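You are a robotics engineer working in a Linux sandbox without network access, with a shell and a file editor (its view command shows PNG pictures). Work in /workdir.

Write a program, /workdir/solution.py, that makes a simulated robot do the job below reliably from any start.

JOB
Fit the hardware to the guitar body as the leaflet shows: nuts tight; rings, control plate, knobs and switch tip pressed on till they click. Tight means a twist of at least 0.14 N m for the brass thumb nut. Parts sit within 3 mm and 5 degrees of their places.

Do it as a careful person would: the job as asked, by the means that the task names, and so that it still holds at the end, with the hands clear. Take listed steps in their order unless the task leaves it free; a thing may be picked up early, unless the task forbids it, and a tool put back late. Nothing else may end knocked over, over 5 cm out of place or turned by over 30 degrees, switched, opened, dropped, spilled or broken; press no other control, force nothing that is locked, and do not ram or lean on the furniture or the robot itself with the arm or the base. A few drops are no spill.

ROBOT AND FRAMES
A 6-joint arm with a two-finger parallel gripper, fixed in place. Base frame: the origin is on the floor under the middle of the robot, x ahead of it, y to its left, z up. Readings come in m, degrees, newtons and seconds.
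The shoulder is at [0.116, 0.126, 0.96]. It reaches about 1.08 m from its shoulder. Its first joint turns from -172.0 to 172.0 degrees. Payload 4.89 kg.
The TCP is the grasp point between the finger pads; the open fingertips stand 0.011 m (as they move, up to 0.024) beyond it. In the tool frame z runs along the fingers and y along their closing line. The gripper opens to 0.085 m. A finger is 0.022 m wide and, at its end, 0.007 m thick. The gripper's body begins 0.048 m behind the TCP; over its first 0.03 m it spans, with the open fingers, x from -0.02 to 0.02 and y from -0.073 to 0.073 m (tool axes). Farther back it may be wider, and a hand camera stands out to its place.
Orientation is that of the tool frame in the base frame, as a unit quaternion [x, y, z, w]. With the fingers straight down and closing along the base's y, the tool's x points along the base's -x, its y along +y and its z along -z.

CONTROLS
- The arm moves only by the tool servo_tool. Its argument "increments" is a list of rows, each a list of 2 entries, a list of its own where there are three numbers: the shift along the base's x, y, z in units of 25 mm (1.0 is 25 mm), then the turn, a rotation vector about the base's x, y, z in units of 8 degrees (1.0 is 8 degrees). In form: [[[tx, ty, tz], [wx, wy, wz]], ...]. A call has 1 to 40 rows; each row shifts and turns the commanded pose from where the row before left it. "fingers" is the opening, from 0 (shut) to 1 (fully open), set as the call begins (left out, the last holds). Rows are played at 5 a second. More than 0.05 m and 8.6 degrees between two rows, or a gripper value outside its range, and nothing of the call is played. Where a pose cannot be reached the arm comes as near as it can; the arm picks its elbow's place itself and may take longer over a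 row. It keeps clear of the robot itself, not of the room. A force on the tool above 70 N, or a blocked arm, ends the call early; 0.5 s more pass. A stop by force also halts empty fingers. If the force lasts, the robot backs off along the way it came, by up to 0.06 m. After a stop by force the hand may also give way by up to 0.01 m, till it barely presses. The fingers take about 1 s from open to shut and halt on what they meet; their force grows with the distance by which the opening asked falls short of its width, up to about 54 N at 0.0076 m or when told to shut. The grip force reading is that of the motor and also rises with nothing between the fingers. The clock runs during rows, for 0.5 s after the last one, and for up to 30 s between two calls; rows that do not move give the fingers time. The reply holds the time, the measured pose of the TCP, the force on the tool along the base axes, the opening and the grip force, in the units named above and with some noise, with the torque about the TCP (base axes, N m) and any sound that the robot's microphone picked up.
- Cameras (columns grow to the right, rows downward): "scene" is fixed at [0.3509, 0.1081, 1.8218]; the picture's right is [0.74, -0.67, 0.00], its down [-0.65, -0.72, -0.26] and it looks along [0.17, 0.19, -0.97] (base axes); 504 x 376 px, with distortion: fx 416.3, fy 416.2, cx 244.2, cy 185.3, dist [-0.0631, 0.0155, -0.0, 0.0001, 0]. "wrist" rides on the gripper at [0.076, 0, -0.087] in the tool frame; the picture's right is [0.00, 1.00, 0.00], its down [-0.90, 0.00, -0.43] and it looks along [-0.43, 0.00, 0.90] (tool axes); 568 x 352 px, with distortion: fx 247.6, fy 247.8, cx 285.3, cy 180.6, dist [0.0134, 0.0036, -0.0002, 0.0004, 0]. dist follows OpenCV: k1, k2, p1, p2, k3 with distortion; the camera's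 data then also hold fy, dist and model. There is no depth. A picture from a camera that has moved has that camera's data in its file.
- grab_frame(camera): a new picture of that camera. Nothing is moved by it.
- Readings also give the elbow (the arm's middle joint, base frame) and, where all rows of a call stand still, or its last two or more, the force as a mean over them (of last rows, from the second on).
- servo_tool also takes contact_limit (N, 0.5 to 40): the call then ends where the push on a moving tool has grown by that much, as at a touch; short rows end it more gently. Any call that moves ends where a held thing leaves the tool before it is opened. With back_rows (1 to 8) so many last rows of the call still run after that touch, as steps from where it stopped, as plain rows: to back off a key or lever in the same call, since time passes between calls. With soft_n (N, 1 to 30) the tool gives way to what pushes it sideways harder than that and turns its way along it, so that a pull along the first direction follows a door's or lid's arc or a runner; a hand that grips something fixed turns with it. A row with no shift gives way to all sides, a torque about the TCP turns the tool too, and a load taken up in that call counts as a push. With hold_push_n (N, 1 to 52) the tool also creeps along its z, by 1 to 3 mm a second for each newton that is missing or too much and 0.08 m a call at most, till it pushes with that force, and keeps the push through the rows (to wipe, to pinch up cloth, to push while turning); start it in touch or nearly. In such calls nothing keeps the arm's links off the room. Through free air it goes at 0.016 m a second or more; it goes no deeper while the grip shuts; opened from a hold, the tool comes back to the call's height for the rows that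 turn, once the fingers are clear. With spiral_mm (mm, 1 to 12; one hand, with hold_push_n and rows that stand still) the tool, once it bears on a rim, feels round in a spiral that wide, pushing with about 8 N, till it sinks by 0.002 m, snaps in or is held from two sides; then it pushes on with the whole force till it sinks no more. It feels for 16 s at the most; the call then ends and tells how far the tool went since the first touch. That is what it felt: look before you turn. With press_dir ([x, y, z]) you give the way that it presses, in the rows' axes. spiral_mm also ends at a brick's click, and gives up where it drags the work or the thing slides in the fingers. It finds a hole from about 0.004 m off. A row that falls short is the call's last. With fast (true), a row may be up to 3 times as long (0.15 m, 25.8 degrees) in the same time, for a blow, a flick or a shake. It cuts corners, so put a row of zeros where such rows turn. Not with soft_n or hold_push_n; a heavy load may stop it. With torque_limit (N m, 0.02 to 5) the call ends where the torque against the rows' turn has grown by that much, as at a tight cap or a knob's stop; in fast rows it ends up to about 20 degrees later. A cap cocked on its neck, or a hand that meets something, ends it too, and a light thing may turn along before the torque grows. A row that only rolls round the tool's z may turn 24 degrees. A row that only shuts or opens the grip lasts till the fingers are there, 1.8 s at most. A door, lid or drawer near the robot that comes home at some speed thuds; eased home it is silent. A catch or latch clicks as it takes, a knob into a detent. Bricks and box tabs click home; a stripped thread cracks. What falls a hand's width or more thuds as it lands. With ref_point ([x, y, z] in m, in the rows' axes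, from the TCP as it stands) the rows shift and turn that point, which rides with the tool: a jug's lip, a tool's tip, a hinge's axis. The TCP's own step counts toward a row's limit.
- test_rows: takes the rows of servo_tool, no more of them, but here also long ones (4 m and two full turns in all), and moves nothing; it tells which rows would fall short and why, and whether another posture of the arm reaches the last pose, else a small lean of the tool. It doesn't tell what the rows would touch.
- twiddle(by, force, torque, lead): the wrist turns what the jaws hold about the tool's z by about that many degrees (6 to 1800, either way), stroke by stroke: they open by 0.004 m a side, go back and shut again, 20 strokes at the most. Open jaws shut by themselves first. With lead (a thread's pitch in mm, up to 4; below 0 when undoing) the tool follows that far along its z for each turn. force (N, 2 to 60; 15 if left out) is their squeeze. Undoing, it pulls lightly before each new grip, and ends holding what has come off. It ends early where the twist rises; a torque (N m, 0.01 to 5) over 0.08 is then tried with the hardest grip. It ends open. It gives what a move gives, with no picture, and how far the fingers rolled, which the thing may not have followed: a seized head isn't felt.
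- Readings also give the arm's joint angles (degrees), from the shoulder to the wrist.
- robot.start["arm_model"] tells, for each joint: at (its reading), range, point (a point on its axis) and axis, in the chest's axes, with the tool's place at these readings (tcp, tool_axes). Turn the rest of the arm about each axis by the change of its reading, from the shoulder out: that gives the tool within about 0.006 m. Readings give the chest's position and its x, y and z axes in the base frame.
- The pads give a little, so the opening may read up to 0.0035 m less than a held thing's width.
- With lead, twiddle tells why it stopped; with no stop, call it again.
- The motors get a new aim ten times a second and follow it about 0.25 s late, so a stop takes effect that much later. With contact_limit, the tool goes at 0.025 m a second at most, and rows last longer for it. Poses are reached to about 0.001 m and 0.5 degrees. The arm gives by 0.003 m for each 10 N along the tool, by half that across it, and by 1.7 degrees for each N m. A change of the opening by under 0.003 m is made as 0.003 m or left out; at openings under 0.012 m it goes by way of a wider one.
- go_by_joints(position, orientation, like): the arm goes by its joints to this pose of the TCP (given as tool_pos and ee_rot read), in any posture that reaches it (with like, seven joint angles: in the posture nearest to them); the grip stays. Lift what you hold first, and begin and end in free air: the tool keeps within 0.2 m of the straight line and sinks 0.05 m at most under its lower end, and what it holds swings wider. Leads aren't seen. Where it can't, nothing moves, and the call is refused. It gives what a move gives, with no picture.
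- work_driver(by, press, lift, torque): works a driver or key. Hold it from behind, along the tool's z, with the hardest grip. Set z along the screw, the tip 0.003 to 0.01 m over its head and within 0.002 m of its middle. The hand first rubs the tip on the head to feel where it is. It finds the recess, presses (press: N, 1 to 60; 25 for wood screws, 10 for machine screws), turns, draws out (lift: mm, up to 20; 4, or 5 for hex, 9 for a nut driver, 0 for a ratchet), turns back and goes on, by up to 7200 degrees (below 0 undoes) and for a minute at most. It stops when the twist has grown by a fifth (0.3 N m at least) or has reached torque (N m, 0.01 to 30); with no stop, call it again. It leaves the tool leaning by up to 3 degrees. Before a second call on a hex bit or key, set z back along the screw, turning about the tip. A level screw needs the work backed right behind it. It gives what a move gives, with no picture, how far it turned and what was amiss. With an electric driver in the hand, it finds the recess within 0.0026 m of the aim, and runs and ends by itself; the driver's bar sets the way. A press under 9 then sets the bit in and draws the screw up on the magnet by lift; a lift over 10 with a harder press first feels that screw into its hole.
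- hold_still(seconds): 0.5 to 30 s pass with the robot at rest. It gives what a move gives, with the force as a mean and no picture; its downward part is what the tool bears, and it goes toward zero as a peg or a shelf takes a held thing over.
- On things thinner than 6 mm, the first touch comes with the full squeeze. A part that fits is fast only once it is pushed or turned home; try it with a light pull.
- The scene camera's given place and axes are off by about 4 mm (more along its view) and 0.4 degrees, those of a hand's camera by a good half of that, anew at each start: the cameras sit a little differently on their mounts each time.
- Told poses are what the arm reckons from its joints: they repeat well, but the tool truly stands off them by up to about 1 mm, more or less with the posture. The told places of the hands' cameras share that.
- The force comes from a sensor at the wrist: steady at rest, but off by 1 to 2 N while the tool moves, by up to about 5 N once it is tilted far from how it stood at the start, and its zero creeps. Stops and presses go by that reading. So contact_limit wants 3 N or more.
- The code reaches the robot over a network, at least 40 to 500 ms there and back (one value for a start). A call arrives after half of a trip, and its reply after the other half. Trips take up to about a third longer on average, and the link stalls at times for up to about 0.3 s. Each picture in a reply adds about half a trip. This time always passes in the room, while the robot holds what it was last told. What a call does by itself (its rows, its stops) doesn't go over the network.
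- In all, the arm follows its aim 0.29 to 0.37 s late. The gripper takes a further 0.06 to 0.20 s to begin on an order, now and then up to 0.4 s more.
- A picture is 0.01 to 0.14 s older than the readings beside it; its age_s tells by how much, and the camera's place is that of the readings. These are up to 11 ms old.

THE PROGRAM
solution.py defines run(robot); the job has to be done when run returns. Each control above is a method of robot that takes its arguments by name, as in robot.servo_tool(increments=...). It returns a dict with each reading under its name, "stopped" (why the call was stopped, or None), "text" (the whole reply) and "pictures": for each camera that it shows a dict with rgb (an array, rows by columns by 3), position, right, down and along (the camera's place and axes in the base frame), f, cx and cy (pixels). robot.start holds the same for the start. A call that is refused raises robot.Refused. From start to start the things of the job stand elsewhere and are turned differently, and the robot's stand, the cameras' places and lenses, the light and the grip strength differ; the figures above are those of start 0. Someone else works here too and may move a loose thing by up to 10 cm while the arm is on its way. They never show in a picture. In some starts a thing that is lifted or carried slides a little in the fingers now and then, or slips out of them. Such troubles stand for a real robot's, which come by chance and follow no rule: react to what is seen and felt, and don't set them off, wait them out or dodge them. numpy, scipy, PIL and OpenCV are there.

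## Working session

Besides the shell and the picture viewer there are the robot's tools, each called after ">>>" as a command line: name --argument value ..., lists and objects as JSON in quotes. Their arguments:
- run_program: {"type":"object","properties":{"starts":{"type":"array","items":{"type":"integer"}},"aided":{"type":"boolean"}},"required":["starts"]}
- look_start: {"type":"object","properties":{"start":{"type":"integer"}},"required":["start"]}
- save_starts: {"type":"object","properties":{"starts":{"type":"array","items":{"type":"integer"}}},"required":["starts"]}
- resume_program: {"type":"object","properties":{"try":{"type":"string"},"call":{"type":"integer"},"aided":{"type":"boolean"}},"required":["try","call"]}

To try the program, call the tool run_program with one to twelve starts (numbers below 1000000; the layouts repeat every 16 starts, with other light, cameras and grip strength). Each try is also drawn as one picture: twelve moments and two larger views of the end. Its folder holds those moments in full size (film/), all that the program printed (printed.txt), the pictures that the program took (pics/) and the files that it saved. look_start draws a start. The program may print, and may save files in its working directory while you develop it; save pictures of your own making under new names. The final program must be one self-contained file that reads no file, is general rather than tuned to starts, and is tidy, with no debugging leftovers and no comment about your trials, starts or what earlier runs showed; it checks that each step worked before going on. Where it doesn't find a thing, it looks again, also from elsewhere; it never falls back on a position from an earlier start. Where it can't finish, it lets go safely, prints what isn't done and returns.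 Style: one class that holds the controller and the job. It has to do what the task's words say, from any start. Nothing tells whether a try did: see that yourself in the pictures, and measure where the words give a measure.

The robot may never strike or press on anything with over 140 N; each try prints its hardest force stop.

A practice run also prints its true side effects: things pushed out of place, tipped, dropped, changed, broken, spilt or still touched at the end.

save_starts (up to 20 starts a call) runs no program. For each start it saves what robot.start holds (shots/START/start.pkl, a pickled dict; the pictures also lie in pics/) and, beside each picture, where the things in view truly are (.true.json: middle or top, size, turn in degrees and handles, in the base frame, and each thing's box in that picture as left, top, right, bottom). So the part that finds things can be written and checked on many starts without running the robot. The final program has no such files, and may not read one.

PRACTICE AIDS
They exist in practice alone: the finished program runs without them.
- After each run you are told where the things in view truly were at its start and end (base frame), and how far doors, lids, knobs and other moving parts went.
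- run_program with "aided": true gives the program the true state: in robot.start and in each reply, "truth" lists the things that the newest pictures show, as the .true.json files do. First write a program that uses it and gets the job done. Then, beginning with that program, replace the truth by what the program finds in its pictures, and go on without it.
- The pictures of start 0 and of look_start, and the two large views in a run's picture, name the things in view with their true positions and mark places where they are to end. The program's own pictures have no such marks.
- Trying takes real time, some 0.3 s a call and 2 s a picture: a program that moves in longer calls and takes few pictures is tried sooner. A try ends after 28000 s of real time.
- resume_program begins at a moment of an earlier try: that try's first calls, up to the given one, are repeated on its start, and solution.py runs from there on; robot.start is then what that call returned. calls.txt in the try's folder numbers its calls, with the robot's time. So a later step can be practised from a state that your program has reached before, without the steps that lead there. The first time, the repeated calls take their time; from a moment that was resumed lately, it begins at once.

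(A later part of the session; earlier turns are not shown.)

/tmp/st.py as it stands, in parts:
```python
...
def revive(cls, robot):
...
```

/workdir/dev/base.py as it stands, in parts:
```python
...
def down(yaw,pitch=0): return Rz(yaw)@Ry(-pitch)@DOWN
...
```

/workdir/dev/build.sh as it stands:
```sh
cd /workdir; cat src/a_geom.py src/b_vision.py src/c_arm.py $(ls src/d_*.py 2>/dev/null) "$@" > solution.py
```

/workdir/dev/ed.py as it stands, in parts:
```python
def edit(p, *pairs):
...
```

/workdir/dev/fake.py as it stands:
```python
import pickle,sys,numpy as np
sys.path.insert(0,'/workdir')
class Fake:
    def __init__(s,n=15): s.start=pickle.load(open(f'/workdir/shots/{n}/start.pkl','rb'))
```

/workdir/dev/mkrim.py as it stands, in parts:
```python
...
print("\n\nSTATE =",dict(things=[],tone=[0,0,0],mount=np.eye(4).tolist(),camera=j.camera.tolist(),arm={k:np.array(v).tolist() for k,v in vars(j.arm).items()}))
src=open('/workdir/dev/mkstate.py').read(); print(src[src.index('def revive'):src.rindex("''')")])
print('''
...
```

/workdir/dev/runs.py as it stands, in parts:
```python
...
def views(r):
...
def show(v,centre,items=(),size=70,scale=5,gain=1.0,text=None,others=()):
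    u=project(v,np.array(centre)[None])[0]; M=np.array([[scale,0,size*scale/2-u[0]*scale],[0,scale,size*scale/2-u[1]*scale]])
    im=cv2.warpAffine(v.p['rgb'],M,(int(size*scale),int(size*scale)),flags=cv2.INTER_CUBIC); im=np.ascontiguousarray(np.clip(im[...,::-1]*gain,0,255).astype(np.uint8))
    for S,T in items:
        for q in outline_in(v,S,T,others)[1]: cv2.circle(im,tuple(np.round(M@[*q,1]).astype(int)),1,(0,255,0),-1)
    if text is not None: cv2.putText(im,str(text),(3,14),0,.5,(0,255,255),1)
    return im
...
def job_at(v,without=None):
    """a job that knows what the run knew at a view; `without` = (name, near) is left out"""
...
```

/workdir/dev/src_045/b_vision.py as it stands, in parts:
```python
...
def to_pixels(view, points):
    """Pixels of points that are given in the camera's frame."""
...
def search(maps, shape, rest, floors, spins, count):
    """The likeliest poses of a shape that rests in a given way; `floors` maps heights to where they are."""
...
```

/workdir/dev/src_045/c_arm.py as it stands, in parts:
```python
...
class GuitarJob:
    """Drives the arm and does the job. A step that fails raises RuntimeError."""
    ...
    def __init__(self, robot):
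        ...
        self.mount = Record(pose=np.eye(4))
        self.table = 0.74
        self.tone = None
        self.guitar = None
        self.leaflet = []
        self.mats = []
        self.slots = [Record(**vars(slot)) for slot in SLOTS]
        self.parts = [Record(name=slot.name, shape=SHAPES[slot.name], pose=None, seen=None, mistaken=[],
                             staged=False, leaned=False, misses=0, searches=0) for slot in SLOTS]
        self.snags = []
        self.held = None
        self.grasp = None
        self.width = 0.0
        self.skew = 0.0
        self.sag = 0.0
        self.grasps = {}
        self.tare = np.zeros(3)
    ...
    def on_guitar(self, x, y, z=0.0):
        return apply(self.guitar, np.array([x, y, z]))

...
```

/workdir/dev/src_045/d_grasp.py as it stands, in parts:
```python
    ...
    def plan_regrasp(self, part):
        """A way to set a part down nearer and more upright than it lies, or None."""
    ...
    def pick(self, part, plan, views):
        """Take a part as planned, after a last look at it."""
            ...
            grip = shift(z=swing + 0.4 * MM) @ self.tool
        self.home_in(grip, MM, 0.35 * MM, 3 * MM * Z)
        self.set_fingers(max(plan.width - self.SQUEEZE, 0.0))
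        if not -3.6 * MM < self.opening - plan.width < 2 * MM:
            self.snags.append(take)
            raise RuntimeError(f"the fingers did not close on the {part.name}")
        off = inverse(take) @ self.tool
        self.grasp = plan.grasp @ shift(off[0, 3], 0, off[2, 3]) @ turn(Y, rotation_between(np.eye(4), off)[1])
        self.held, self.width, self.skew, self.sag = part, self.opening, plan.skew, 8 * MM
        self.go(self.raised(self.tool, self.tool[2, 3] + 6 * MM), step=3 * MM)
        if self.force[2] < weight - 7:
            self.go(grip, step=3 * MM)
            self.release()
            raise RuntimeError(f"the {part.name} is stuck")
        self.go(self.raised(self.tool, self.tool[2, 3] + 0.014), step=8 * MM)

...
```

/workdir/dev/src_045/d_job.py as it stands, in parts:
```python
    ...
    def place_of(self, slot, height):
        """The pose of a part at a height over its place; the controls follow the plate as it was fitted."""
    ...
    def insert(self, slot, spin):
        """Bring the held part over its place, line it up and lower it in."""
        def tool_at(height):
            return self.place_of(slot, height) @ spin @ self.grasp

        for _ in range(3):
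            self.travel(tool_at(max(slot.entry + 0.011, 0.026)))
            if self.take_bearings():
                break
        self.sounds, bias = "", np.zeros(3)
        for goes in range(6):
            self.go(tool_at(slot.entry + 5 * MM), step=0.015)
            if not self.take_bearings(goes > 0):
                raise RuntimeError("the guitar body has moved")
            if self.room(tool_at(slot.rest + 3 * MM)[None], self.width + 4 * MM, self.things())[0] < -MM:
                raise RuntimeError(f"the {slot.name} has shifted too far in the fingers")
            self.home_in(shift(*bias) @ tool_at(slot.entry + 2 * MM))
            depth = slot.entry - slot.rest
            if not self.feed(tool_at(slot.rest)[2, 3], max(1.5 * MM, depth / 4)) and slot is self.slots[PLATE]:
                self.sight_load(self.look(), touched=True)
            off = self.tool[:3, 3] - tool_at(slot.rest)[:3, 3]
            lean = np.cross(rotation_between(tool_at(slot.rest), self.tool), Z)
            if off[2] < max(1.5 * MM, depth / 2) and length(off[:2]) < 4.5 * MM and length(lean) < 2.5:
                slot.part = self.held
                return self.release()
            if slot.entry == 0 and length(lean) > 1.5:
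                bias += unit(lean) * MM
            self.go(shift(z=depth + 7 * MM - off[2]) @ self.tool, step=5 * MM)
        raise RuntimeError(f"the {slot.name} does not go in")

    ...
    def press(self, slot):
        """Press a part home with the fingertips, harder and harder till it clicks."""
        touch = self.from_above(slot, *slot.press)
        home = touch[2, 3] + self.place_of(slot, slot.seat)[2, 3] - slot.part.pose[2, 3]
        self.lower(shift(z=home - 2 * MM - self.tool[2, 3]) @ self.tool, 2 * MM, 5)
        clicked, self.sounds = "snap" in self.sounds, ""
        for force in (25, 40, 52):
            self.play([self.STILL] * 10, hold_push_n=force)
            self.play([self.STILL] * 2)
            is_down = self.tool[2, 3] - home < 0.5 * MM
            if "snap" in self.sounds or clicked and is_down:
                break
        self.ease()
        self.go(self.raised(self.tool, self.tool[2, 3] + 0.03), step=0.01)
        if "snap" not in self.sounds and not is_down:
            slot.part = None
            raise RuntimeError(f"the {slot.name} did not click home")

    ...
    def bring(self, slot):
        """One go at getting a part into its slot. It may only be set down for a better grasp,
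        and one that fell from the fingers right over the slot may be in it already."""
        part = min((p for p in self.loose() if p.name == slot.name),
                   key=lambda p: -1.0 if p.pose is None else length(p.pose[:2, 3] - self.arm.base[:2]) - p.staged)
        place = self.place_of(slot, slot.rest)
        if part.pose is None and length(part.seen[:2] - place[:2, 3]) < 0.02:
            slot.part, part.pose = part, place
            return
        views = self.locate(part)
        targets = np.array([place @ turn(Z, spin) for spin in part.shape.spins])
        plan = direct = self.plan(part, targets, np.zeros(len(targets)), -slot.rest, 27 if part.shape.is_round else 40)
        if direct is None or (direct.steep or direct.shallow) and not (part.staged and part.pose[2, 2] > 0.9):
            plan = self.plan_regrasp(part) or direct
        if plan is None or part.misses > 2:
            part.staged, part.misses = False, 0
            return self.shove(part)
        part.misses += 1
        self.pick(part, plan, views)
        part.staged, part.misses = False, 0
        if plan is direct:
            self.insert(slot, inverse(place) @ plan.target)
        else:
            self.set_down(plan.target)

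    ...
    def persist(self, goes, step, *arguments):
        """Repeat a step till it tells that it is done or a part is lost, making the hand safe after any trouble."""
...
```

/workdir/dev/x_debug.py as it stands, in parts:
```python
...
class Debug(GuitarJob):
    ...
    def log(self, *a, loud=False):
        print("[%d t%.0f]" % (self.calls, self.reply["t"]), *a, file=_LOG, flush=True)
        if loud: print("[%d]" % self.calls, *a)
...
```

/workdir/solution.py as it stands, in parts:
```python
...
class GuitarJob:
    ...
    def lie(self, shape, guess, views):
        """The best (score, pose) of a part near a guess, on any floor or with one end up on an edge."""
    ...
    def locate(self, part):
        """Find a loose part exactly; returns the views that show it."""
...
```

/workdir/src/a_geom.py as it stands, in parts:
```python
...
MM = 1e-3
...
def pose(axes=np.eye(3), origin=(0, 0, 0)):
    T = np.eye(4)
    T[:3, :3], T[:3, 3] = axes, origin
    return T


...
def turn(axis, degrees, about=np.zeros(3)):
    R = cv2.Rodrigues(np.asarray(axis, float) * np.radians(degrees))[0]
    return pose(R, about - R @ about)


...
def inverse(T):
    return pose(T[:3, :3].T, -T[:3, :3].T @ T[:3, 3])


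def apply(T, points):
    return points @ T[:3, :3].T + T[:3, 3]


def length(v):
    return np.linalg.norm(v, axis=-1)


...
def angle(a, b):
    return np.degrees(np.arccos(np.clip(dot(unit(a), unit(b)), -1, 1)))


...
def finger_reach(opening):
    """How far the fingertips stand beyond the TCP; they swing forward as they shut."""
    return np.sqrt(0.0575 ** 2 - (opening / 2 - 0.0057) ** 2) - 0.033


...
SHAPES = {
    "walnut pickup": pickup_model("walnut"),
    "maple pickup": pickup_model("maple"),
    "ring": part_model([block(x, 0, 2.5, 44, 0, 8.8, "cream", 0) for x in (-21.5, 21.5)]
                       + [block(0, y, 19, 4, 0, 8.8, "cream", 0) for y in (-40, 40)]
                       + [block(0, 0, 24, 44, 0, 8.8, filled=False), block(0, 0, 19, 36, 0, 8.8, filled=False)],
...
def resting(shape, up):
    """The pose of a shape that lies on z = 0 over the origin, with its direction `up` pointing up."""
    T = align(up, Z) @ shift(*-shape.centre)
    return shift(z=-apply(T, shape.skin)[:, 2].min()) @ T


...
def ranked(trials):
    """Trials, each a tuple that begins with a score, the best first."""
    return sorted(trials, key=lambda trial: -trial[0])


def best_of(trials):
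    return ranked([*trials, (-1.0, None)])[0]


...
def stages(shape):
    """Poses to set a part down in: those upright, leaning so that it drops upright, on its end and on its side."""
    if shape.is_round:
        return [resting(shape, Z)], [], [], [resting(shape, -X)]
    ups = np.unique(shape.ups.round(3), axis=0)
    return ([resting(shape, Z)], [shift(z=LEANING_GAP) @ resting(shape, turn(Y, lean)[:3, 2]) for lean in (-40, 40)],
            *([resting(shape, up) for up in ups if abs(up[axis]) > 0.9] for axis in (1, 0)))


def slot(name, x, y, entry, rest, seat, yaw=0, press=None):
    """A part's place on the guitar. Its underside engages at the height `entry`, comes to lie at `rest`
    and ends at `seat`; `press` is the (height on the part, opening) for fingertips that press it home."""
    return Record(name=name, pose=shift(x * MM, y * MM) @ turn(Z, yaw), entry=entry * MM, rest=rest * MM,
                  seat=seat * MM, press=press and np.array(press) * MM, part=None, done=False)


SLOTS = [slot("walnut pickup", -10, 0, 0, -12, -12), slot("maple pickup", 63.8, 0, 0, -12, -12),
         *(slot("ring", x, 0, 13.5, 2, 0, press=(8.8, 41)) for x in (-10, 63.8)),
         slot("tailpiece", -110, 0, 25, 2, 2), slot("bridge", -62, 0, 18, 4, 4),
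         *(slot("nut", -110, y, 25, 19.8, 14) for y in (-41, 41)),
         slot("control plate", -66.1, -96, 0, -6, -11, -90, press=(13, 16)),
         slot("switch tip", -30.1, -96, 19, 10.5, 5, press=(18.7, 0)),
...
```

View /workdir/a.png

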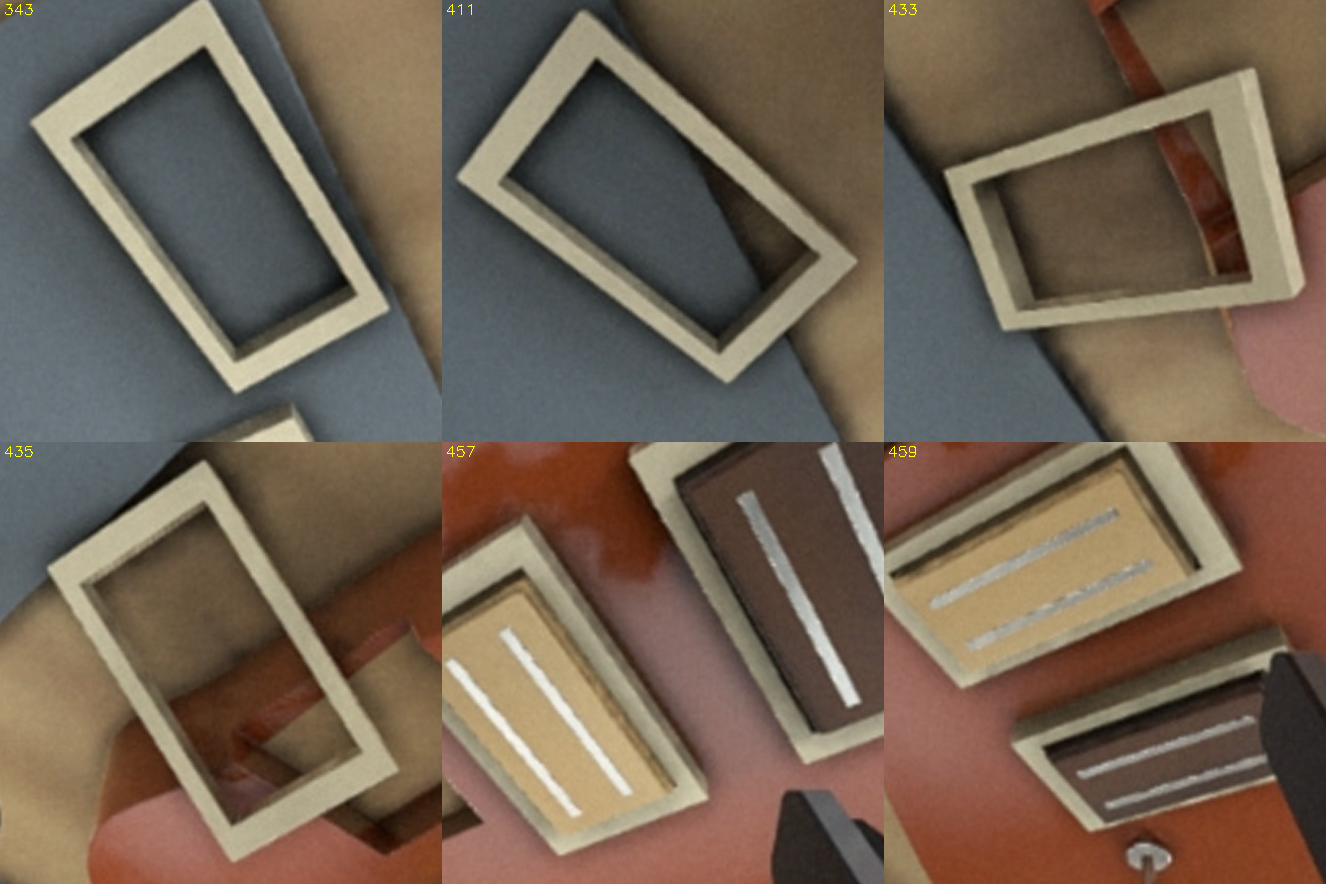

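```bash
cd /workdir && python - <<'EOF'
import glob,re,collections
C=collections.Counter()
for f in sorted(glob.glob('runs/0[2-4]*/log.txt')):
    name=None; slips=0; last=None
    for l in open(f):
        m=re.search(r'==== fill (.*)',l)
        if m:
            name=m[1]
        if 'slipped' in l: slips+=1
        if re.search(r'\] done',l):
            if name in('ring','knob','switch tip','control plate'):
                ok='snap' in l; C[name,ok,slips>0]+=1
                if not ok: print(f.split('/')[1],name,l.strip(),'slips',slips)
            slips=0
for k in sorted(C): print(k,C[k])
EOF
```

```text
023_start13 switch tip [463 t1250] done  cpu 3 slips 0
023_start13 knob [542 t1394] done  cpu 2 slips 0
026_start15 switch tip [518 t1409] done  cpu 4 slips 0
044_start313 switch tip [453 t1323] done  cpu 4 slips 0
049_start402 ring [470 t1386] done  cpu 34 slips 2
('control plate', True, False) 25
('control plate', True, True) 4
('knob', False, False) 1
('knob', True, False) 36
('knob', True, True) 8
('ring', False, True) 1
('ring', True, False) 43
('ring', True, True) 12
('switch tip', False, False) 3
('switch tip', True, False) 15
('switch tip', True, True) 5
```

```bash
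cd /workdir && for x in "044_start313 453" "026_start15 518" "023_start13 463" "023_start13 542"; do set -- $x; echo "-- $1"; grep -B14 "^\[$2 t[0-9]*\] done" runs/$1/log.txt | grep -vE "inhand|  guitar" | cut -c1-150; done
```

```text
-- 044_start313
[421 t1266]    lower [76.5, -86.4, 56.6] -> [75.9, -86.2, 28.0] free F [-0.6, -0.5, -1.3]
[426 t1275]    picked w12.5 edges [0.47, 0.6] moved [0.1, -0.1, -0.0] off [0.1, 0.0, 0.1, 0.0, -0.1, 0.0]
[426 t1275] insert switch tip
[434 t1287]    lower [0.4, 0.8, 20.6, -0.3, -0.4] -> [-0.3, 0.7, 16.4, -0.2, -0.3] touch F [0.1, -0.2, 0.9]
[435 t1291]    reply stopped in row 5: it sank and bears again, or is held from two sides; the commanded pose is now the measured o {'the tool went si
[435 t1291]    push {'hold_push_n': 12, 'spiral_mm': 2, 'press_dir': [0, 0, -1]} [-0.7, 0.4, 4.4, -0.1, 0.1] F [-1.7, 0.1, 7.4]
[442 t1303] inspect switch tip True 0.62 [0.1, 0.0, 3.4, -0.2, -0.2, -0.0]
[446 t1312]    lower [-30.5, -95.4, 50.3] -> [-30.3, -95.3, 47.2] free F [0.2, 0.0, 2.6]
[447 t1314]    push {'hold_push_n': 25} [-30.3, -95.3, 46.9] F [-4.0, -3.4, 21.7]
[453 t1323] done  cpu 4
-- 026_start15
[486 t1354]    lower [-152.1, -98.8, 57.2] -> [-152.6, -98.9, 28.0] free F [0.9, -0.3, 0.4]
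[490 t1361]    picked w11.2 edges [0.54, 0.54] moved [-0.3, -0.1, -0.0] off [0.2, 0.0, -0.1, 0.0, -0.2, 0.0]
[490 t1361] insert switch tip
[498 t1373]    lower [0.6, -0.2, 20.9, 0.2, -0.1] -> [0.9, -0.5, 13.6, 0.2, -0.1] touch F [0.4, -1.0, 0.4]
[499 t1377]    reply stopped in row 5: it sank and bears again, or is held from two sides; the commanded pose is now the measured o {'the tool went si
[499 t1377]    push {'hold_push_n': 12, 'spiral_mm': 2, 'press_dir': [0, 0, -1]} [0.9, -0.6, 3.9, 0.3, -0.2] F [-0.6, -2.2, 6.1]
[506 t1389] inspect switch tip True 0.55 [0.2, -0.1, 3.8, -0.1, 0.2, -0.0]
[511 t1398]    lower [-30.2, -96.1, 50.6] -> [-30.2, -96.4, 47.3] touch F [0.3, -0.6, 1.0]
[512 t1401]    push {'hold_push_n': 25} [-30.2, -96.4, 46.9] F [-4.7, -3.2, 21.4]
[518 t1409] done  cpu 4
-- 023_start13
[429 t1188]    lower [-370.9, -123.4, 19.7] -> [-371.1, -124.2, -9.0] free F [0.0, 0.3, -0.2]
[434 t1196]    picked w11.8 edges [0.62, 0.63] moved [0.0, 0.6, -0.6] off [0.6, 0.0, -0.5, 0.0, -0.2, 0.0]
[434 t1196] insert switch tip
[441 t1209]    lower [0.6, 0.2, 21.6, -0.1, 0.3] -> [0.4, 0.1, 18.4, -0.1, 0.3] touch F [0.0, -0.2, 0.8]
[442 t1214]    reply stopped in row 5: it sank and bears again, or is held from two sides; the commanded pose is now the measured o {'the tool went si
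[442 t1214]    push {'hold_push_n': 12, 'spiral_mm': 2, 'press_dir': [0, 0, -1]} [0.5, 1.8, 3.1, 1.2, -0.8] F [-1.1, -0.3, 7.0]
[449 t1227] inspect switch tip True 0.56 [0.1, -0.2, 3.5, -0.2, 0.3, -0.0]
[456 t1239]    lower [-29.8, -95.6, 50.1] -> [-29.7, -95.7, 47.3] free F [0.0, -0.1, 2.7]
[457 t1242]    push {'hold_push_n': 25} [-29.8, -95.6, 46.9] F [-5.0, -2.1, 22.6]
[463 t1250] done  cpu 3
-- 023_start13
[511 t1343]    lower [-224.3, -142.3, 16.3] -> [-224.8, -143.0, -12.1] free F [-0.6, 0.2, 0.2]
[514 t1348]    picked w18.6 edges [0.74, 0.78] moved [0.0, -0.1, -0.0] off [-0.3, 0.0, -0.3, 0.0, 0.0, 0.0]
[514 t1348] insert knob
[523 t1361]    lower [-0.2, 1.0, 18.8, 0.1, -0.3] -> [-0.5, 0.9, 15.9, 0.1, -0.2] touch F [-0.0, -0.2, 0.7]
[524 t1364]    reply stopped in row 5: it sank and bears again, or is held from two sides; the commanded pose is now the measured o {'the tool went si
[524 t1364]    push {'hold_push_n': 12, 'spiral_mm': 2, 'press_dir': [0, 0, -1]} [-0.6, 0.4, 3.9, 0.1, -0.2] F [-1.6, -0.9, 7.5]
[531 t1376] inspect knob True 0.73 [0.3, -0.5, 4.7, -1.2, -0.1, 0.0]
[535 t1383]    lower [-66.1, -96.1, 49.4] -> [-66.5, -95.3, 45.0] touch F [-0.5, -0.6, 0.8]
[536 t1386]    push {'hold_push_n': 25} [-66.3, -95.0, 44.5] F [-5.1, -2.9, 21.5]
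[542 t1394] done  cpu 2
```

```bash
cd /workdir && for x in "044_start313 435" "026_start15 499" "023_start13 442" "023_start13 524"; do set -- $x; grep "^\[$2 t[0-9]*\]    reply" runs/$1/log.txt | cut -c120-330; done; grep -h "'heard'" runs/04[14]*/log.txt | grep -o "'heard': '[^']*'" | sort | uniq -c
```

```text
e measured o {'the tool went since the first touch': [-0.0001, -0.0001, -0.0108], 'heard': 'snap'} tcp [-30.1, -95.4, 30.7] w12.5 F [-1.4, 1.8, 7.0]
e measured o {'the tool went since the first touch': [0.0, -0.0001, -0.0056], 'heard': 'snap'} tcp [-28.3, -96.8, 30.5] w11.6 F [0.0, -0.7, 7.6]
e measured o {'the tool went since the first touch': [0.0008, 0.0004, -0.0153], 'heard': 'snap'} tcp [-32.1, -110.8, 29.9] w11.8 F [-0.0, -0.6, 6.6]
e measured o {'the tool went since the first touch': [-0.0005, -0.0001, -0.0119], 'heard': 'snap'} tcp [-65.7, -96.0, 29.9] w18.6 F [-0.5, -0.4, 7.3]
     47 'heard': 'snap'
      1 'heard': 'thud'
```

```bash
cd /workdir && cat > /tmp/e.py <<'EOF'
import sys; sys.path.insert(0,'dev')
from ed import edit
edit('src/a_geom.py',
 ("""    return ranked([*trials, (-1.0, None)])[0]
""","""    return ranked(trials)[0]
"""),
 ("""        return [resting(shape, Z)], [], [], [resting(shape, -X)]
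""","""        return [resting(shape, Z)], [], [], [resting(shape, -X)]
    if shape is SHAPES["ring"]:
        return [resting(shape, Z)], [resting(shape, turn(X, lean)[:3, 2]) for lean in (-60, 60)], [], []
"""))
edit('src/c_arm.py',
 ("""staged=False, leaned=False, misses=0, searches=0) for slot in SLOTS]""","""staged=False, leaned=False, inverted=False, misses=0, searches=0) for slot in SLOTS]"""))
edit('src/d_grasp.py',
 ("""        self.held, self.width, self.skew, self.sag = part, self.opening, plan.skew, 8 * MM
""","""        self.held, self.width, self.skew, self.sag, self.sounds = part, self.opening, plan.skew, 8 * MM, ""
"""))
edit('src/d_job.py',
 ("""        self.sounds, bias = "", np.zeros(3)
""","""        bias = np.zeros(3)
"""),
 ("""        \"\"\"Press a part home with the fingertips, harder and harder till it clicks.\"\"\"
""","""        \"\"\"Press a part home with the fingertips, harder and harder till it clicks.

        A ring looks the same from both sides, so one that goes down without a click is taken to be upside down.
        \"\"\"
"""),
 ("""        if "snap" not in self.sounds and not is_down:
            slot.part = None
""","""        if "snap" not in self.sounds and not (clicked and is_down):
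            slot.part.inverted = is_down and slot.name == "ring"
            slot.part = None
"""),
 ("""        views = self.locate(part)
        targets""","""        views = self.locate(part)
        if part.inverted:
            part.pose = part.pose @ turn(Y, 180, part.shape.centre)
        targets"""),
 ("""        self.pick(part, plan, views)
        part.staged, part.misses = False, 0
""","""        self.pick(part, plan, views)
        part.staged, part.inverted, part.misses = False, False, 0
"""))
edit('dev/mkstate.py',("leaned=False,","leaned=False, inverted=False,"))
EOF
python /tmp/e.py && bash dev/build.sh && awk 'length>120' solution.py; grep -n "best_of" src/*.py | cut -c1-160; grep -n "def align" -A10 src/a_geom.py; sed -n 457,464p runs/049_start402/calls.txt
cat > /tmp/t.py <<'EOF'
import sys,time; sys.path.insert(0,'/workdir/dev')
from runs import *
import fake
V=views('049_start402'); v=V[459]; job=job_at(v); job.arm=GuitarJob(fake.Fake(402)).arm
part=min((p for p in job.parts if p.name=='ring'),key=lambda p:length(p.pose[:3,3]-job.on_guitar(.064,0)))
part.pose=part.pose@turn(Y,180,part.shape.centre); slot=job.slots[3]; place=job.place_of(slot,slot.rest)
t=time.process_time(); targets=np.array([place@turn(Z,s) for s in part.shape.spins])
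print(job.plan(part,targets,np.zeros(2),-slot.rest,40), time.process_time()-t)
plan=job.plan_regrasp(part); print(time.process_time()-t)
print(plan.cost,plan.width,angle(plan.take[:3,2],-Z),angle((plan.target@plan.grasp)[:3,2],-Z),apply(plan.grasp,finger_reach(plan.width)*Z)*1e3,plan.shallow,apply(inverse(job.guitar),plan.target[:3,3]))
print(job.lie(part.shape,part.pose,[V[457],V[459]])[0])
EOF
python /tmp/t.py
```

```text
src/a_geom.py:393:def best_of(trials):
src/d_find.py:102:            self.mats[k] = MAT, best_of(trials)[1]
src/d_find.py:165:        return best_of(trials)
src/d_find.py:181:            if best_of(trials)[0] < value + 0.015:
src/d_find.py:183:            trial = best_of(trials)
src/d_find.py:281:        return *best_of([*trials, (value * (1.6 if part.staged else 1.0), T)]), views
src/d_grasp.py:158:        T = best_of(trials)[1]
src/d_job.py:101:        value, T = best_of((score(shape, T, views, others), T) for T in trials)
75:def align(a, b, about=np.zeros(3)):
76-    """The least turn that takes direction a to direction b."""
77-    axis = np.cross(a, b)
78-    if length(axis) < 1e-9:
79-        axis = np.cross(a, X if abs(a[0]) < 0.9 else Y)
80-    return turn(unit(axis), angle(a, b), about)
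81-
82-
83-def rotation_between(A, B):
84-    return Rotation.from_matrix(B[:3, :3] @ A[:3, :3].T).as_rotvec(degrees=True)
85-
457 1356.6 s servo_tool
458 1356.9 s grab_frame
459 1361.5 s servo_tool
460 1361.8 s grab_frame
461 1366.6 s servo_tool
462 1368.0 s servo_tool
463 1369.8 s servo_tool
464 1371.8 s servo_tool
None 0.9370089189999999
3.067094095
85.12174040310941 0.048 45.188890348773555 75.0 [ 0.          5.06441795 -0.90648151] False [ 0.25960979 -0.04699914  0.00711156]
0.03278060390433062
```

```bash
cd /workdir; python dev/mkstate.py 049_start402 459 > /tmp/st.py && python - <<'EOF' >> /tmp/st.py
import sys; sys.path.insert(0,'/workdir/dev')
from runs import *
from fake import Fake
print("STATE['arm'] =",{k:np.array(v).tolist() for k,v in vars(GuitarJob(Fake(402)).arm).items()})
print('''
def run(robot):
    job = revive(Debug, robot)
    job.slots[3].done = False
    try:
        job.persist(14, job.fill, job.slots[3])
    finally:
        pickle.dump(job.views, open("views.pkl", "wb")); job.log("end t%.0f cpu %.0f" % (job.reply["t"], time.process_time()), loud=True)
''')
EOF
bash dev/build.sh dev/x_debug.py /tmp/st.py && python -c "import solution"
```

```text
(no output)
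```

>>> resume_program --try "049_start402" --call 460

```text
start 402: the program ran to its end; ended at 1572 s after 84 calls; force stops 0; side effects: none; picture: runs/050_start402/film.png
truly, at the start (base frame, m): guitar body middle [0.565, 0.473, 0.773], turned -42.0 degrees; maple pickup middle [0.822, 0.35, 0.762], turned -47.0 degrees; walnut pickup middle [0.95, 0.28, 0.757], turned -51.0 degrees; bridge middle [0.356, 0.803, 0.756], turned -112.0 degrees; tailpiece middle [0.395, 0.741, 0.755], turned -45.0 degrees; pickup ring middle [0.736, 0.292, 0.753], turned 95.0 degrees; pickup ring middle [0.815, 0.215, 0.753], turned 131.0 degrees; brass thumb nut middle [0.317, 0.704, 0.755], turned -45.0 degrees; brass thumb nut middle [0.431, 0.876, 0.746], turned -109.0 degrees; control plate middle [0.351, 0.624, 0.764], turned -36.0 degrees; wooden knob middle [0.24, 0.718, 0.748], turned 32.0 degrees; wooden knob middle [0.3, 0.777, 0.748], turned 47.0 degrees; switch tip middle [0.257, 0.622, 0.755], turned -148.0 degrees; pickup board middle [0.795, 0.27, 0.744], turned -47.0 degrees
truly, at the end (base frame, m): guitar body middle [0.565, 0.473, 0.773], turned -42.0 degrees; maple pickup middle [0.615, 0.431, 0.781], turned -42.0 degrees; walnut pickup middle [0.559, 0.481, 0.781], turned 139.0 degrees; bridge middle [0.356, 0.803, 0.756], turned -112.0 degrees; tailpiece middle [0.395, 0.741, 0.755], turned -45.0 degrees; pickup ring middle [0.559, 0.481, 0.785], turned 138.0 degrees; pickup ring middle [0.614, 0.431, 0.785], turned 139.0 degrees; brass thumb nut middle [0.317, 0.704, 0.755], turned -45.0 degrees; brass thumb nut middle [0.431, 0.876, 0.746], turned -109.0 degrees; control plate middle [0.351, 0.624, 0.764], turned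 -36.0 degrees; wooden knob middle [0.24, 0.718, 0.748], turned 32.0 degrees; wooden knob middle [0.3, 0.777, 0.748], turned 47.0 degrees; switch tip middle [0.257, 0.622, 0.755], turned -148.0 degrees; pickup board middle [0.795, 0.27, 0.744], turned -47.0 degrees; guitar leaflet middle [0.772, 0.686, 0.873], turned -51.0 degrees; hardware board middle [0.346, 0.693, 0.744], turned -45.0 degrees
Trouble: the ring did not click home
[84] end t1572 cpu 25
```

```bash
cd /workdir && bash dev/build.sh; grep -vE "  guitar" runs/050_start402/log.txt | cut -c1-160
```

```text
[0 t1362]    reply None {'taken': ''} tcp [0.61, 0.421, 0.848] w85.1 F [-0.5, -0.9, -0.6]
[0 t1362] ==== fill ring
[4 t1372] inspect ring True 0.78 [0.2, -0.5, 0.4, -0.1, 0.1, -0.0]
[8 t1382]    lower [64.2, -0.8, 36.2] -> [64.2, -0.5, 31.7] touch F [-0.6, 0.1, 0.5]
[9 t1385]    push {'hold_push_n': 25} [65.1, 0.4, 31.9] F [-4.7, -2.8, 22.4]
[11 t1390]    push {'hold_push_n': 40} [65.8, 0.3, 31.6] F [-7.4, -6.4, 38.8]
[13 t1394]    push {'hold_push_n': 52} [66.4, 0.2, 31.5] F [-9.6, -8.4, 50.9]
[16 t1399]    reply stopped in row 3: the held thing left the tool; the commanded pose is now the measured one {} tcp [64.9, 0.2, 32.2] w38.9 F [2.5, 1.4, 17.5]
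[18 t1403] TROUBLE the ring did not click home
[20 t1407] ==== fill ring
[24 t1413]    close ring 0.76 [0.615, 0.432, 0.784] t0 2
[24 t1413] pick ring [0.615, 0.432, 0.784] t179 c85 w48+12 tilt 45/75 tip [0.0, 5.1, -0.9] 
[29 t1431]    lower [64.8, -9.2, 55.2] -> [64.8, -9.2, 27.0] free F [0.1, 0.2, 0.3]
[33 t1438]    picked w48.1 edges [0.72, 0.8] moved [-0.0, 0.5, -0.0] off [-0.6, 0.0, -0.3, 0.0, 0.2, 0.0]
[33 t1438] set_down [259.6, -51.0, 7.1] [0.0, -1.0, 1.0]
[35 t1446]    inhand [-0.4, 0.3, -0.3] [0.1, 0.5, 0.1] [0.72, 0.72, 0.39, 0.13, 0.27, 0.35, 0.7, 0.2, 0.36, 0.17, 0.3] w48.1 d [-0.7, 0.7, 0.5] 
[37 t1452]    lower [195.8, -50.8, 51.0, -51.2, -39.1] -> [195.5, -50.6, 10.7, -51.1, -39.2] free F [0.3, 0.4, 0.3]
[38 t1454]    lower [195.5, -50.6, 10.7, -51.1, -39.2] -> [195.7, -50.5, 8.0, -50.8, -38.7] touch F [0.2, 0.2, 1.1]
[40 t1458] staged  cpu 8
[40 t1458] ==== fill ring
[46 t1476]    close ring 0.87 [0.737, 0.246, 0.753] t0 3
[50 t1491]    close ring 0.89 [0.737, 0.246, 0.753] t0 2
[50 t1491] pick ring [0.737, 0.246, 0.753] t0 c13 w48+12 tilt 0/0 tip [0.0, 0.0, 1.3] 
[54 t1508]    lower [280.2, -56.3, 21.8] -> [281.3, -56.1, -5.3] free F [-0.1, -0.8, 0.0]
[58 t1516]    picked w48.1 edges [0.82, 0.81] moved [0.3, -0.0, -0.1] off [0.2, 0.0, -0.6, 0.0, 0.2, 0.0]
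[58 t1516] insert ring
[60 t1522]    inhand [-0.3, 0.3, 0.4] [0.1, 0.0, -0.2] [0.78, 0.78, 0.78, 0.29, 0.34, 0.78, 0.78, 0.37, 0.35, 0.38, 0.28] w48.1 d [-0.1, 0.7, 0.1] 
[62 t1524]    inhand [-0.1, -0.0, 0.1] [0.1, -0.1, -0.0] [0.79, 0.79, 0.34, 0.36, 0.36, 0.79, 0.79, 0.41, 0.39, 0.41, 0.3] w48.1 d [-0.3, 0.7, 0.2] 
[67 t1536]    lower [-0.1, 0.2, 15.5, -0.5, -0.5] -> [0.2, 0.5, 1.7, -0.5, -0.5] touch F [-0.1, 0.1, 1.1]
[73 t1548] inspect ring True 0.86 [-0.1, 0.5, 1.7, -0.1, 0.2, -0.2]
[77 t1559]    lower [63.9, 0.6, 36.9] -> [63.9, 0.5, 32.9] touch F [-0.2, -0.3, 0.6]
[78 t1562]    reply None {'heard': 'snap'} tcp [64.8, 1.0, 31.8] w39.6 F [-4.4, -4.7, 21.6]
[78 t1562]    push {'hold_push_n': 25} [64.8, 1.0, 31.8] F [-4.2, -3.7, 21.9]
[82 t1568]    reply stopped in row 3: the held thing left the tool; the commanded pose is now the measured one {} tcp [64.3, 0.9, 32.1] w41.6 F [0.8, 0.0, 3.7]
[84 t1572] done snap cpu 15
[84 t1572] end t1572 cpu 25
```

```bash
cd /workdir; cat > /tmp/v.py <<'EOF'
import sys; sys.path.insert(0,'/workdir/dev')
from runs import *
import re
ims=[]
for run in ('049_start402','038_start22'):
    V=views(run); c=[]
    for k in V.calls:
        e=V.info[k]
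        T=e['held'][1] if e['held'] and e['held'][0]=='tailpiece' else next((T for n,T in e['things'] if n=='tailpiece'),None)
        if T is None or e['held']: continue
        eye=apply(inverse(T),e['pose'][:3,3]); d=length(eye)
        u=to_pixels(V[k],apply(inverse(e['pose']),T[:3,3])) if d<0.2 else None
        if u is not None and 60<u[0]<500 and 40<u[1]<230: c.append((abs(eye[0])/d,k,T))
    for s,k,T in sorted(c,key=lambda x:-x[0])[:3]: ims.append(show(V[k],apply(T,np.array([0,0,.006])),size=170,scale=2.6,gain=2.0,text='%s %d'%(run,k)))
cv2.imwrite('/workdir/a.png',np.vstack([np.hstack(ims[:3]),np.hstack(ims[3:])]))
EOF
python /tmp/v.py
```

```text
(no output)
```

View /workdir/a.png

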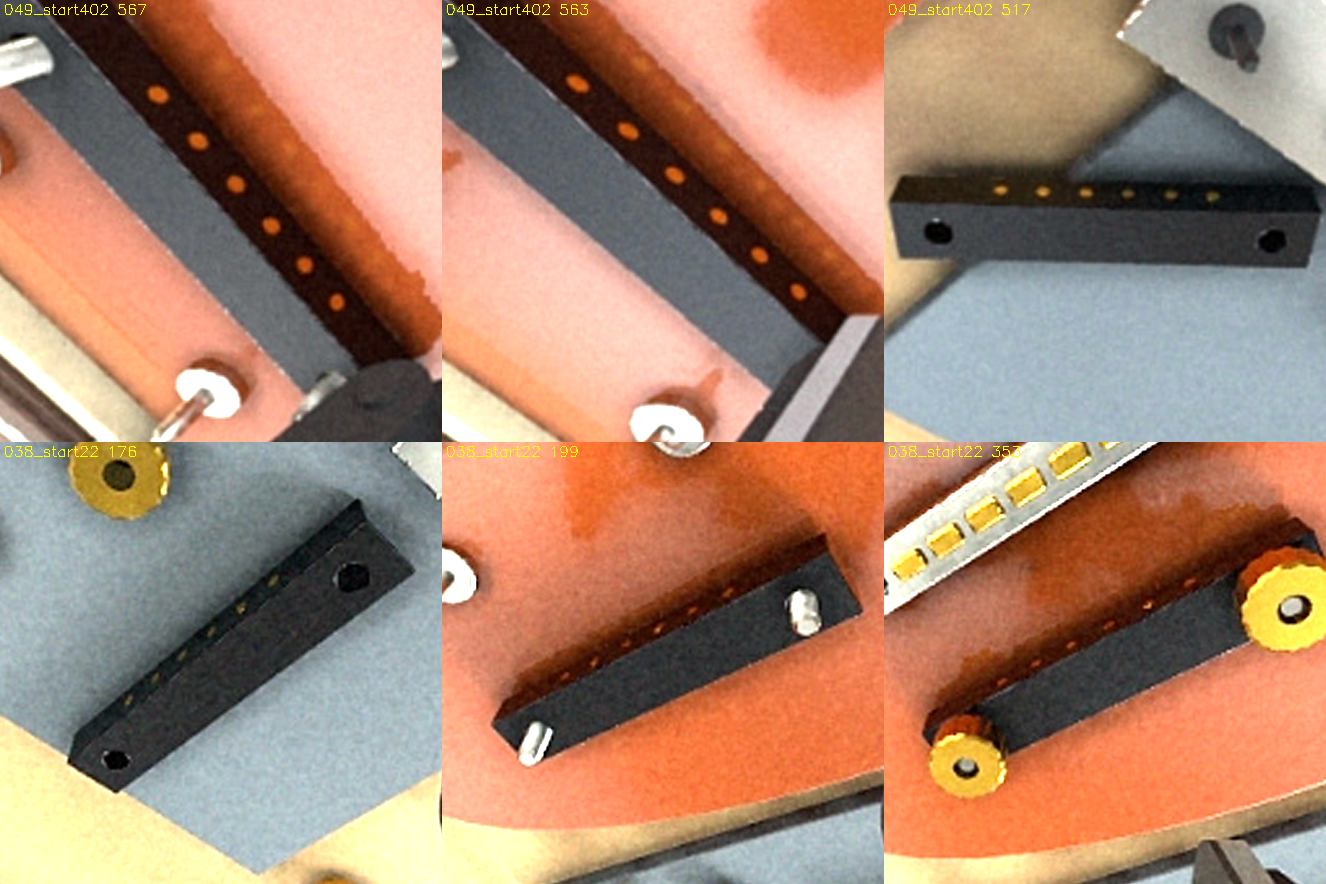

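```bash
cd /workdir && cp -r src dev/src_051 && bash dev/build.sh && awk 'length>120' solution.py; grep -nE "Debug|pickle|open\(|truth|STATE" solution.py; python -c "import solution" && md5sum solution.py
```

```text
624c14331c29302a22657b33e399df37  solution.py
```

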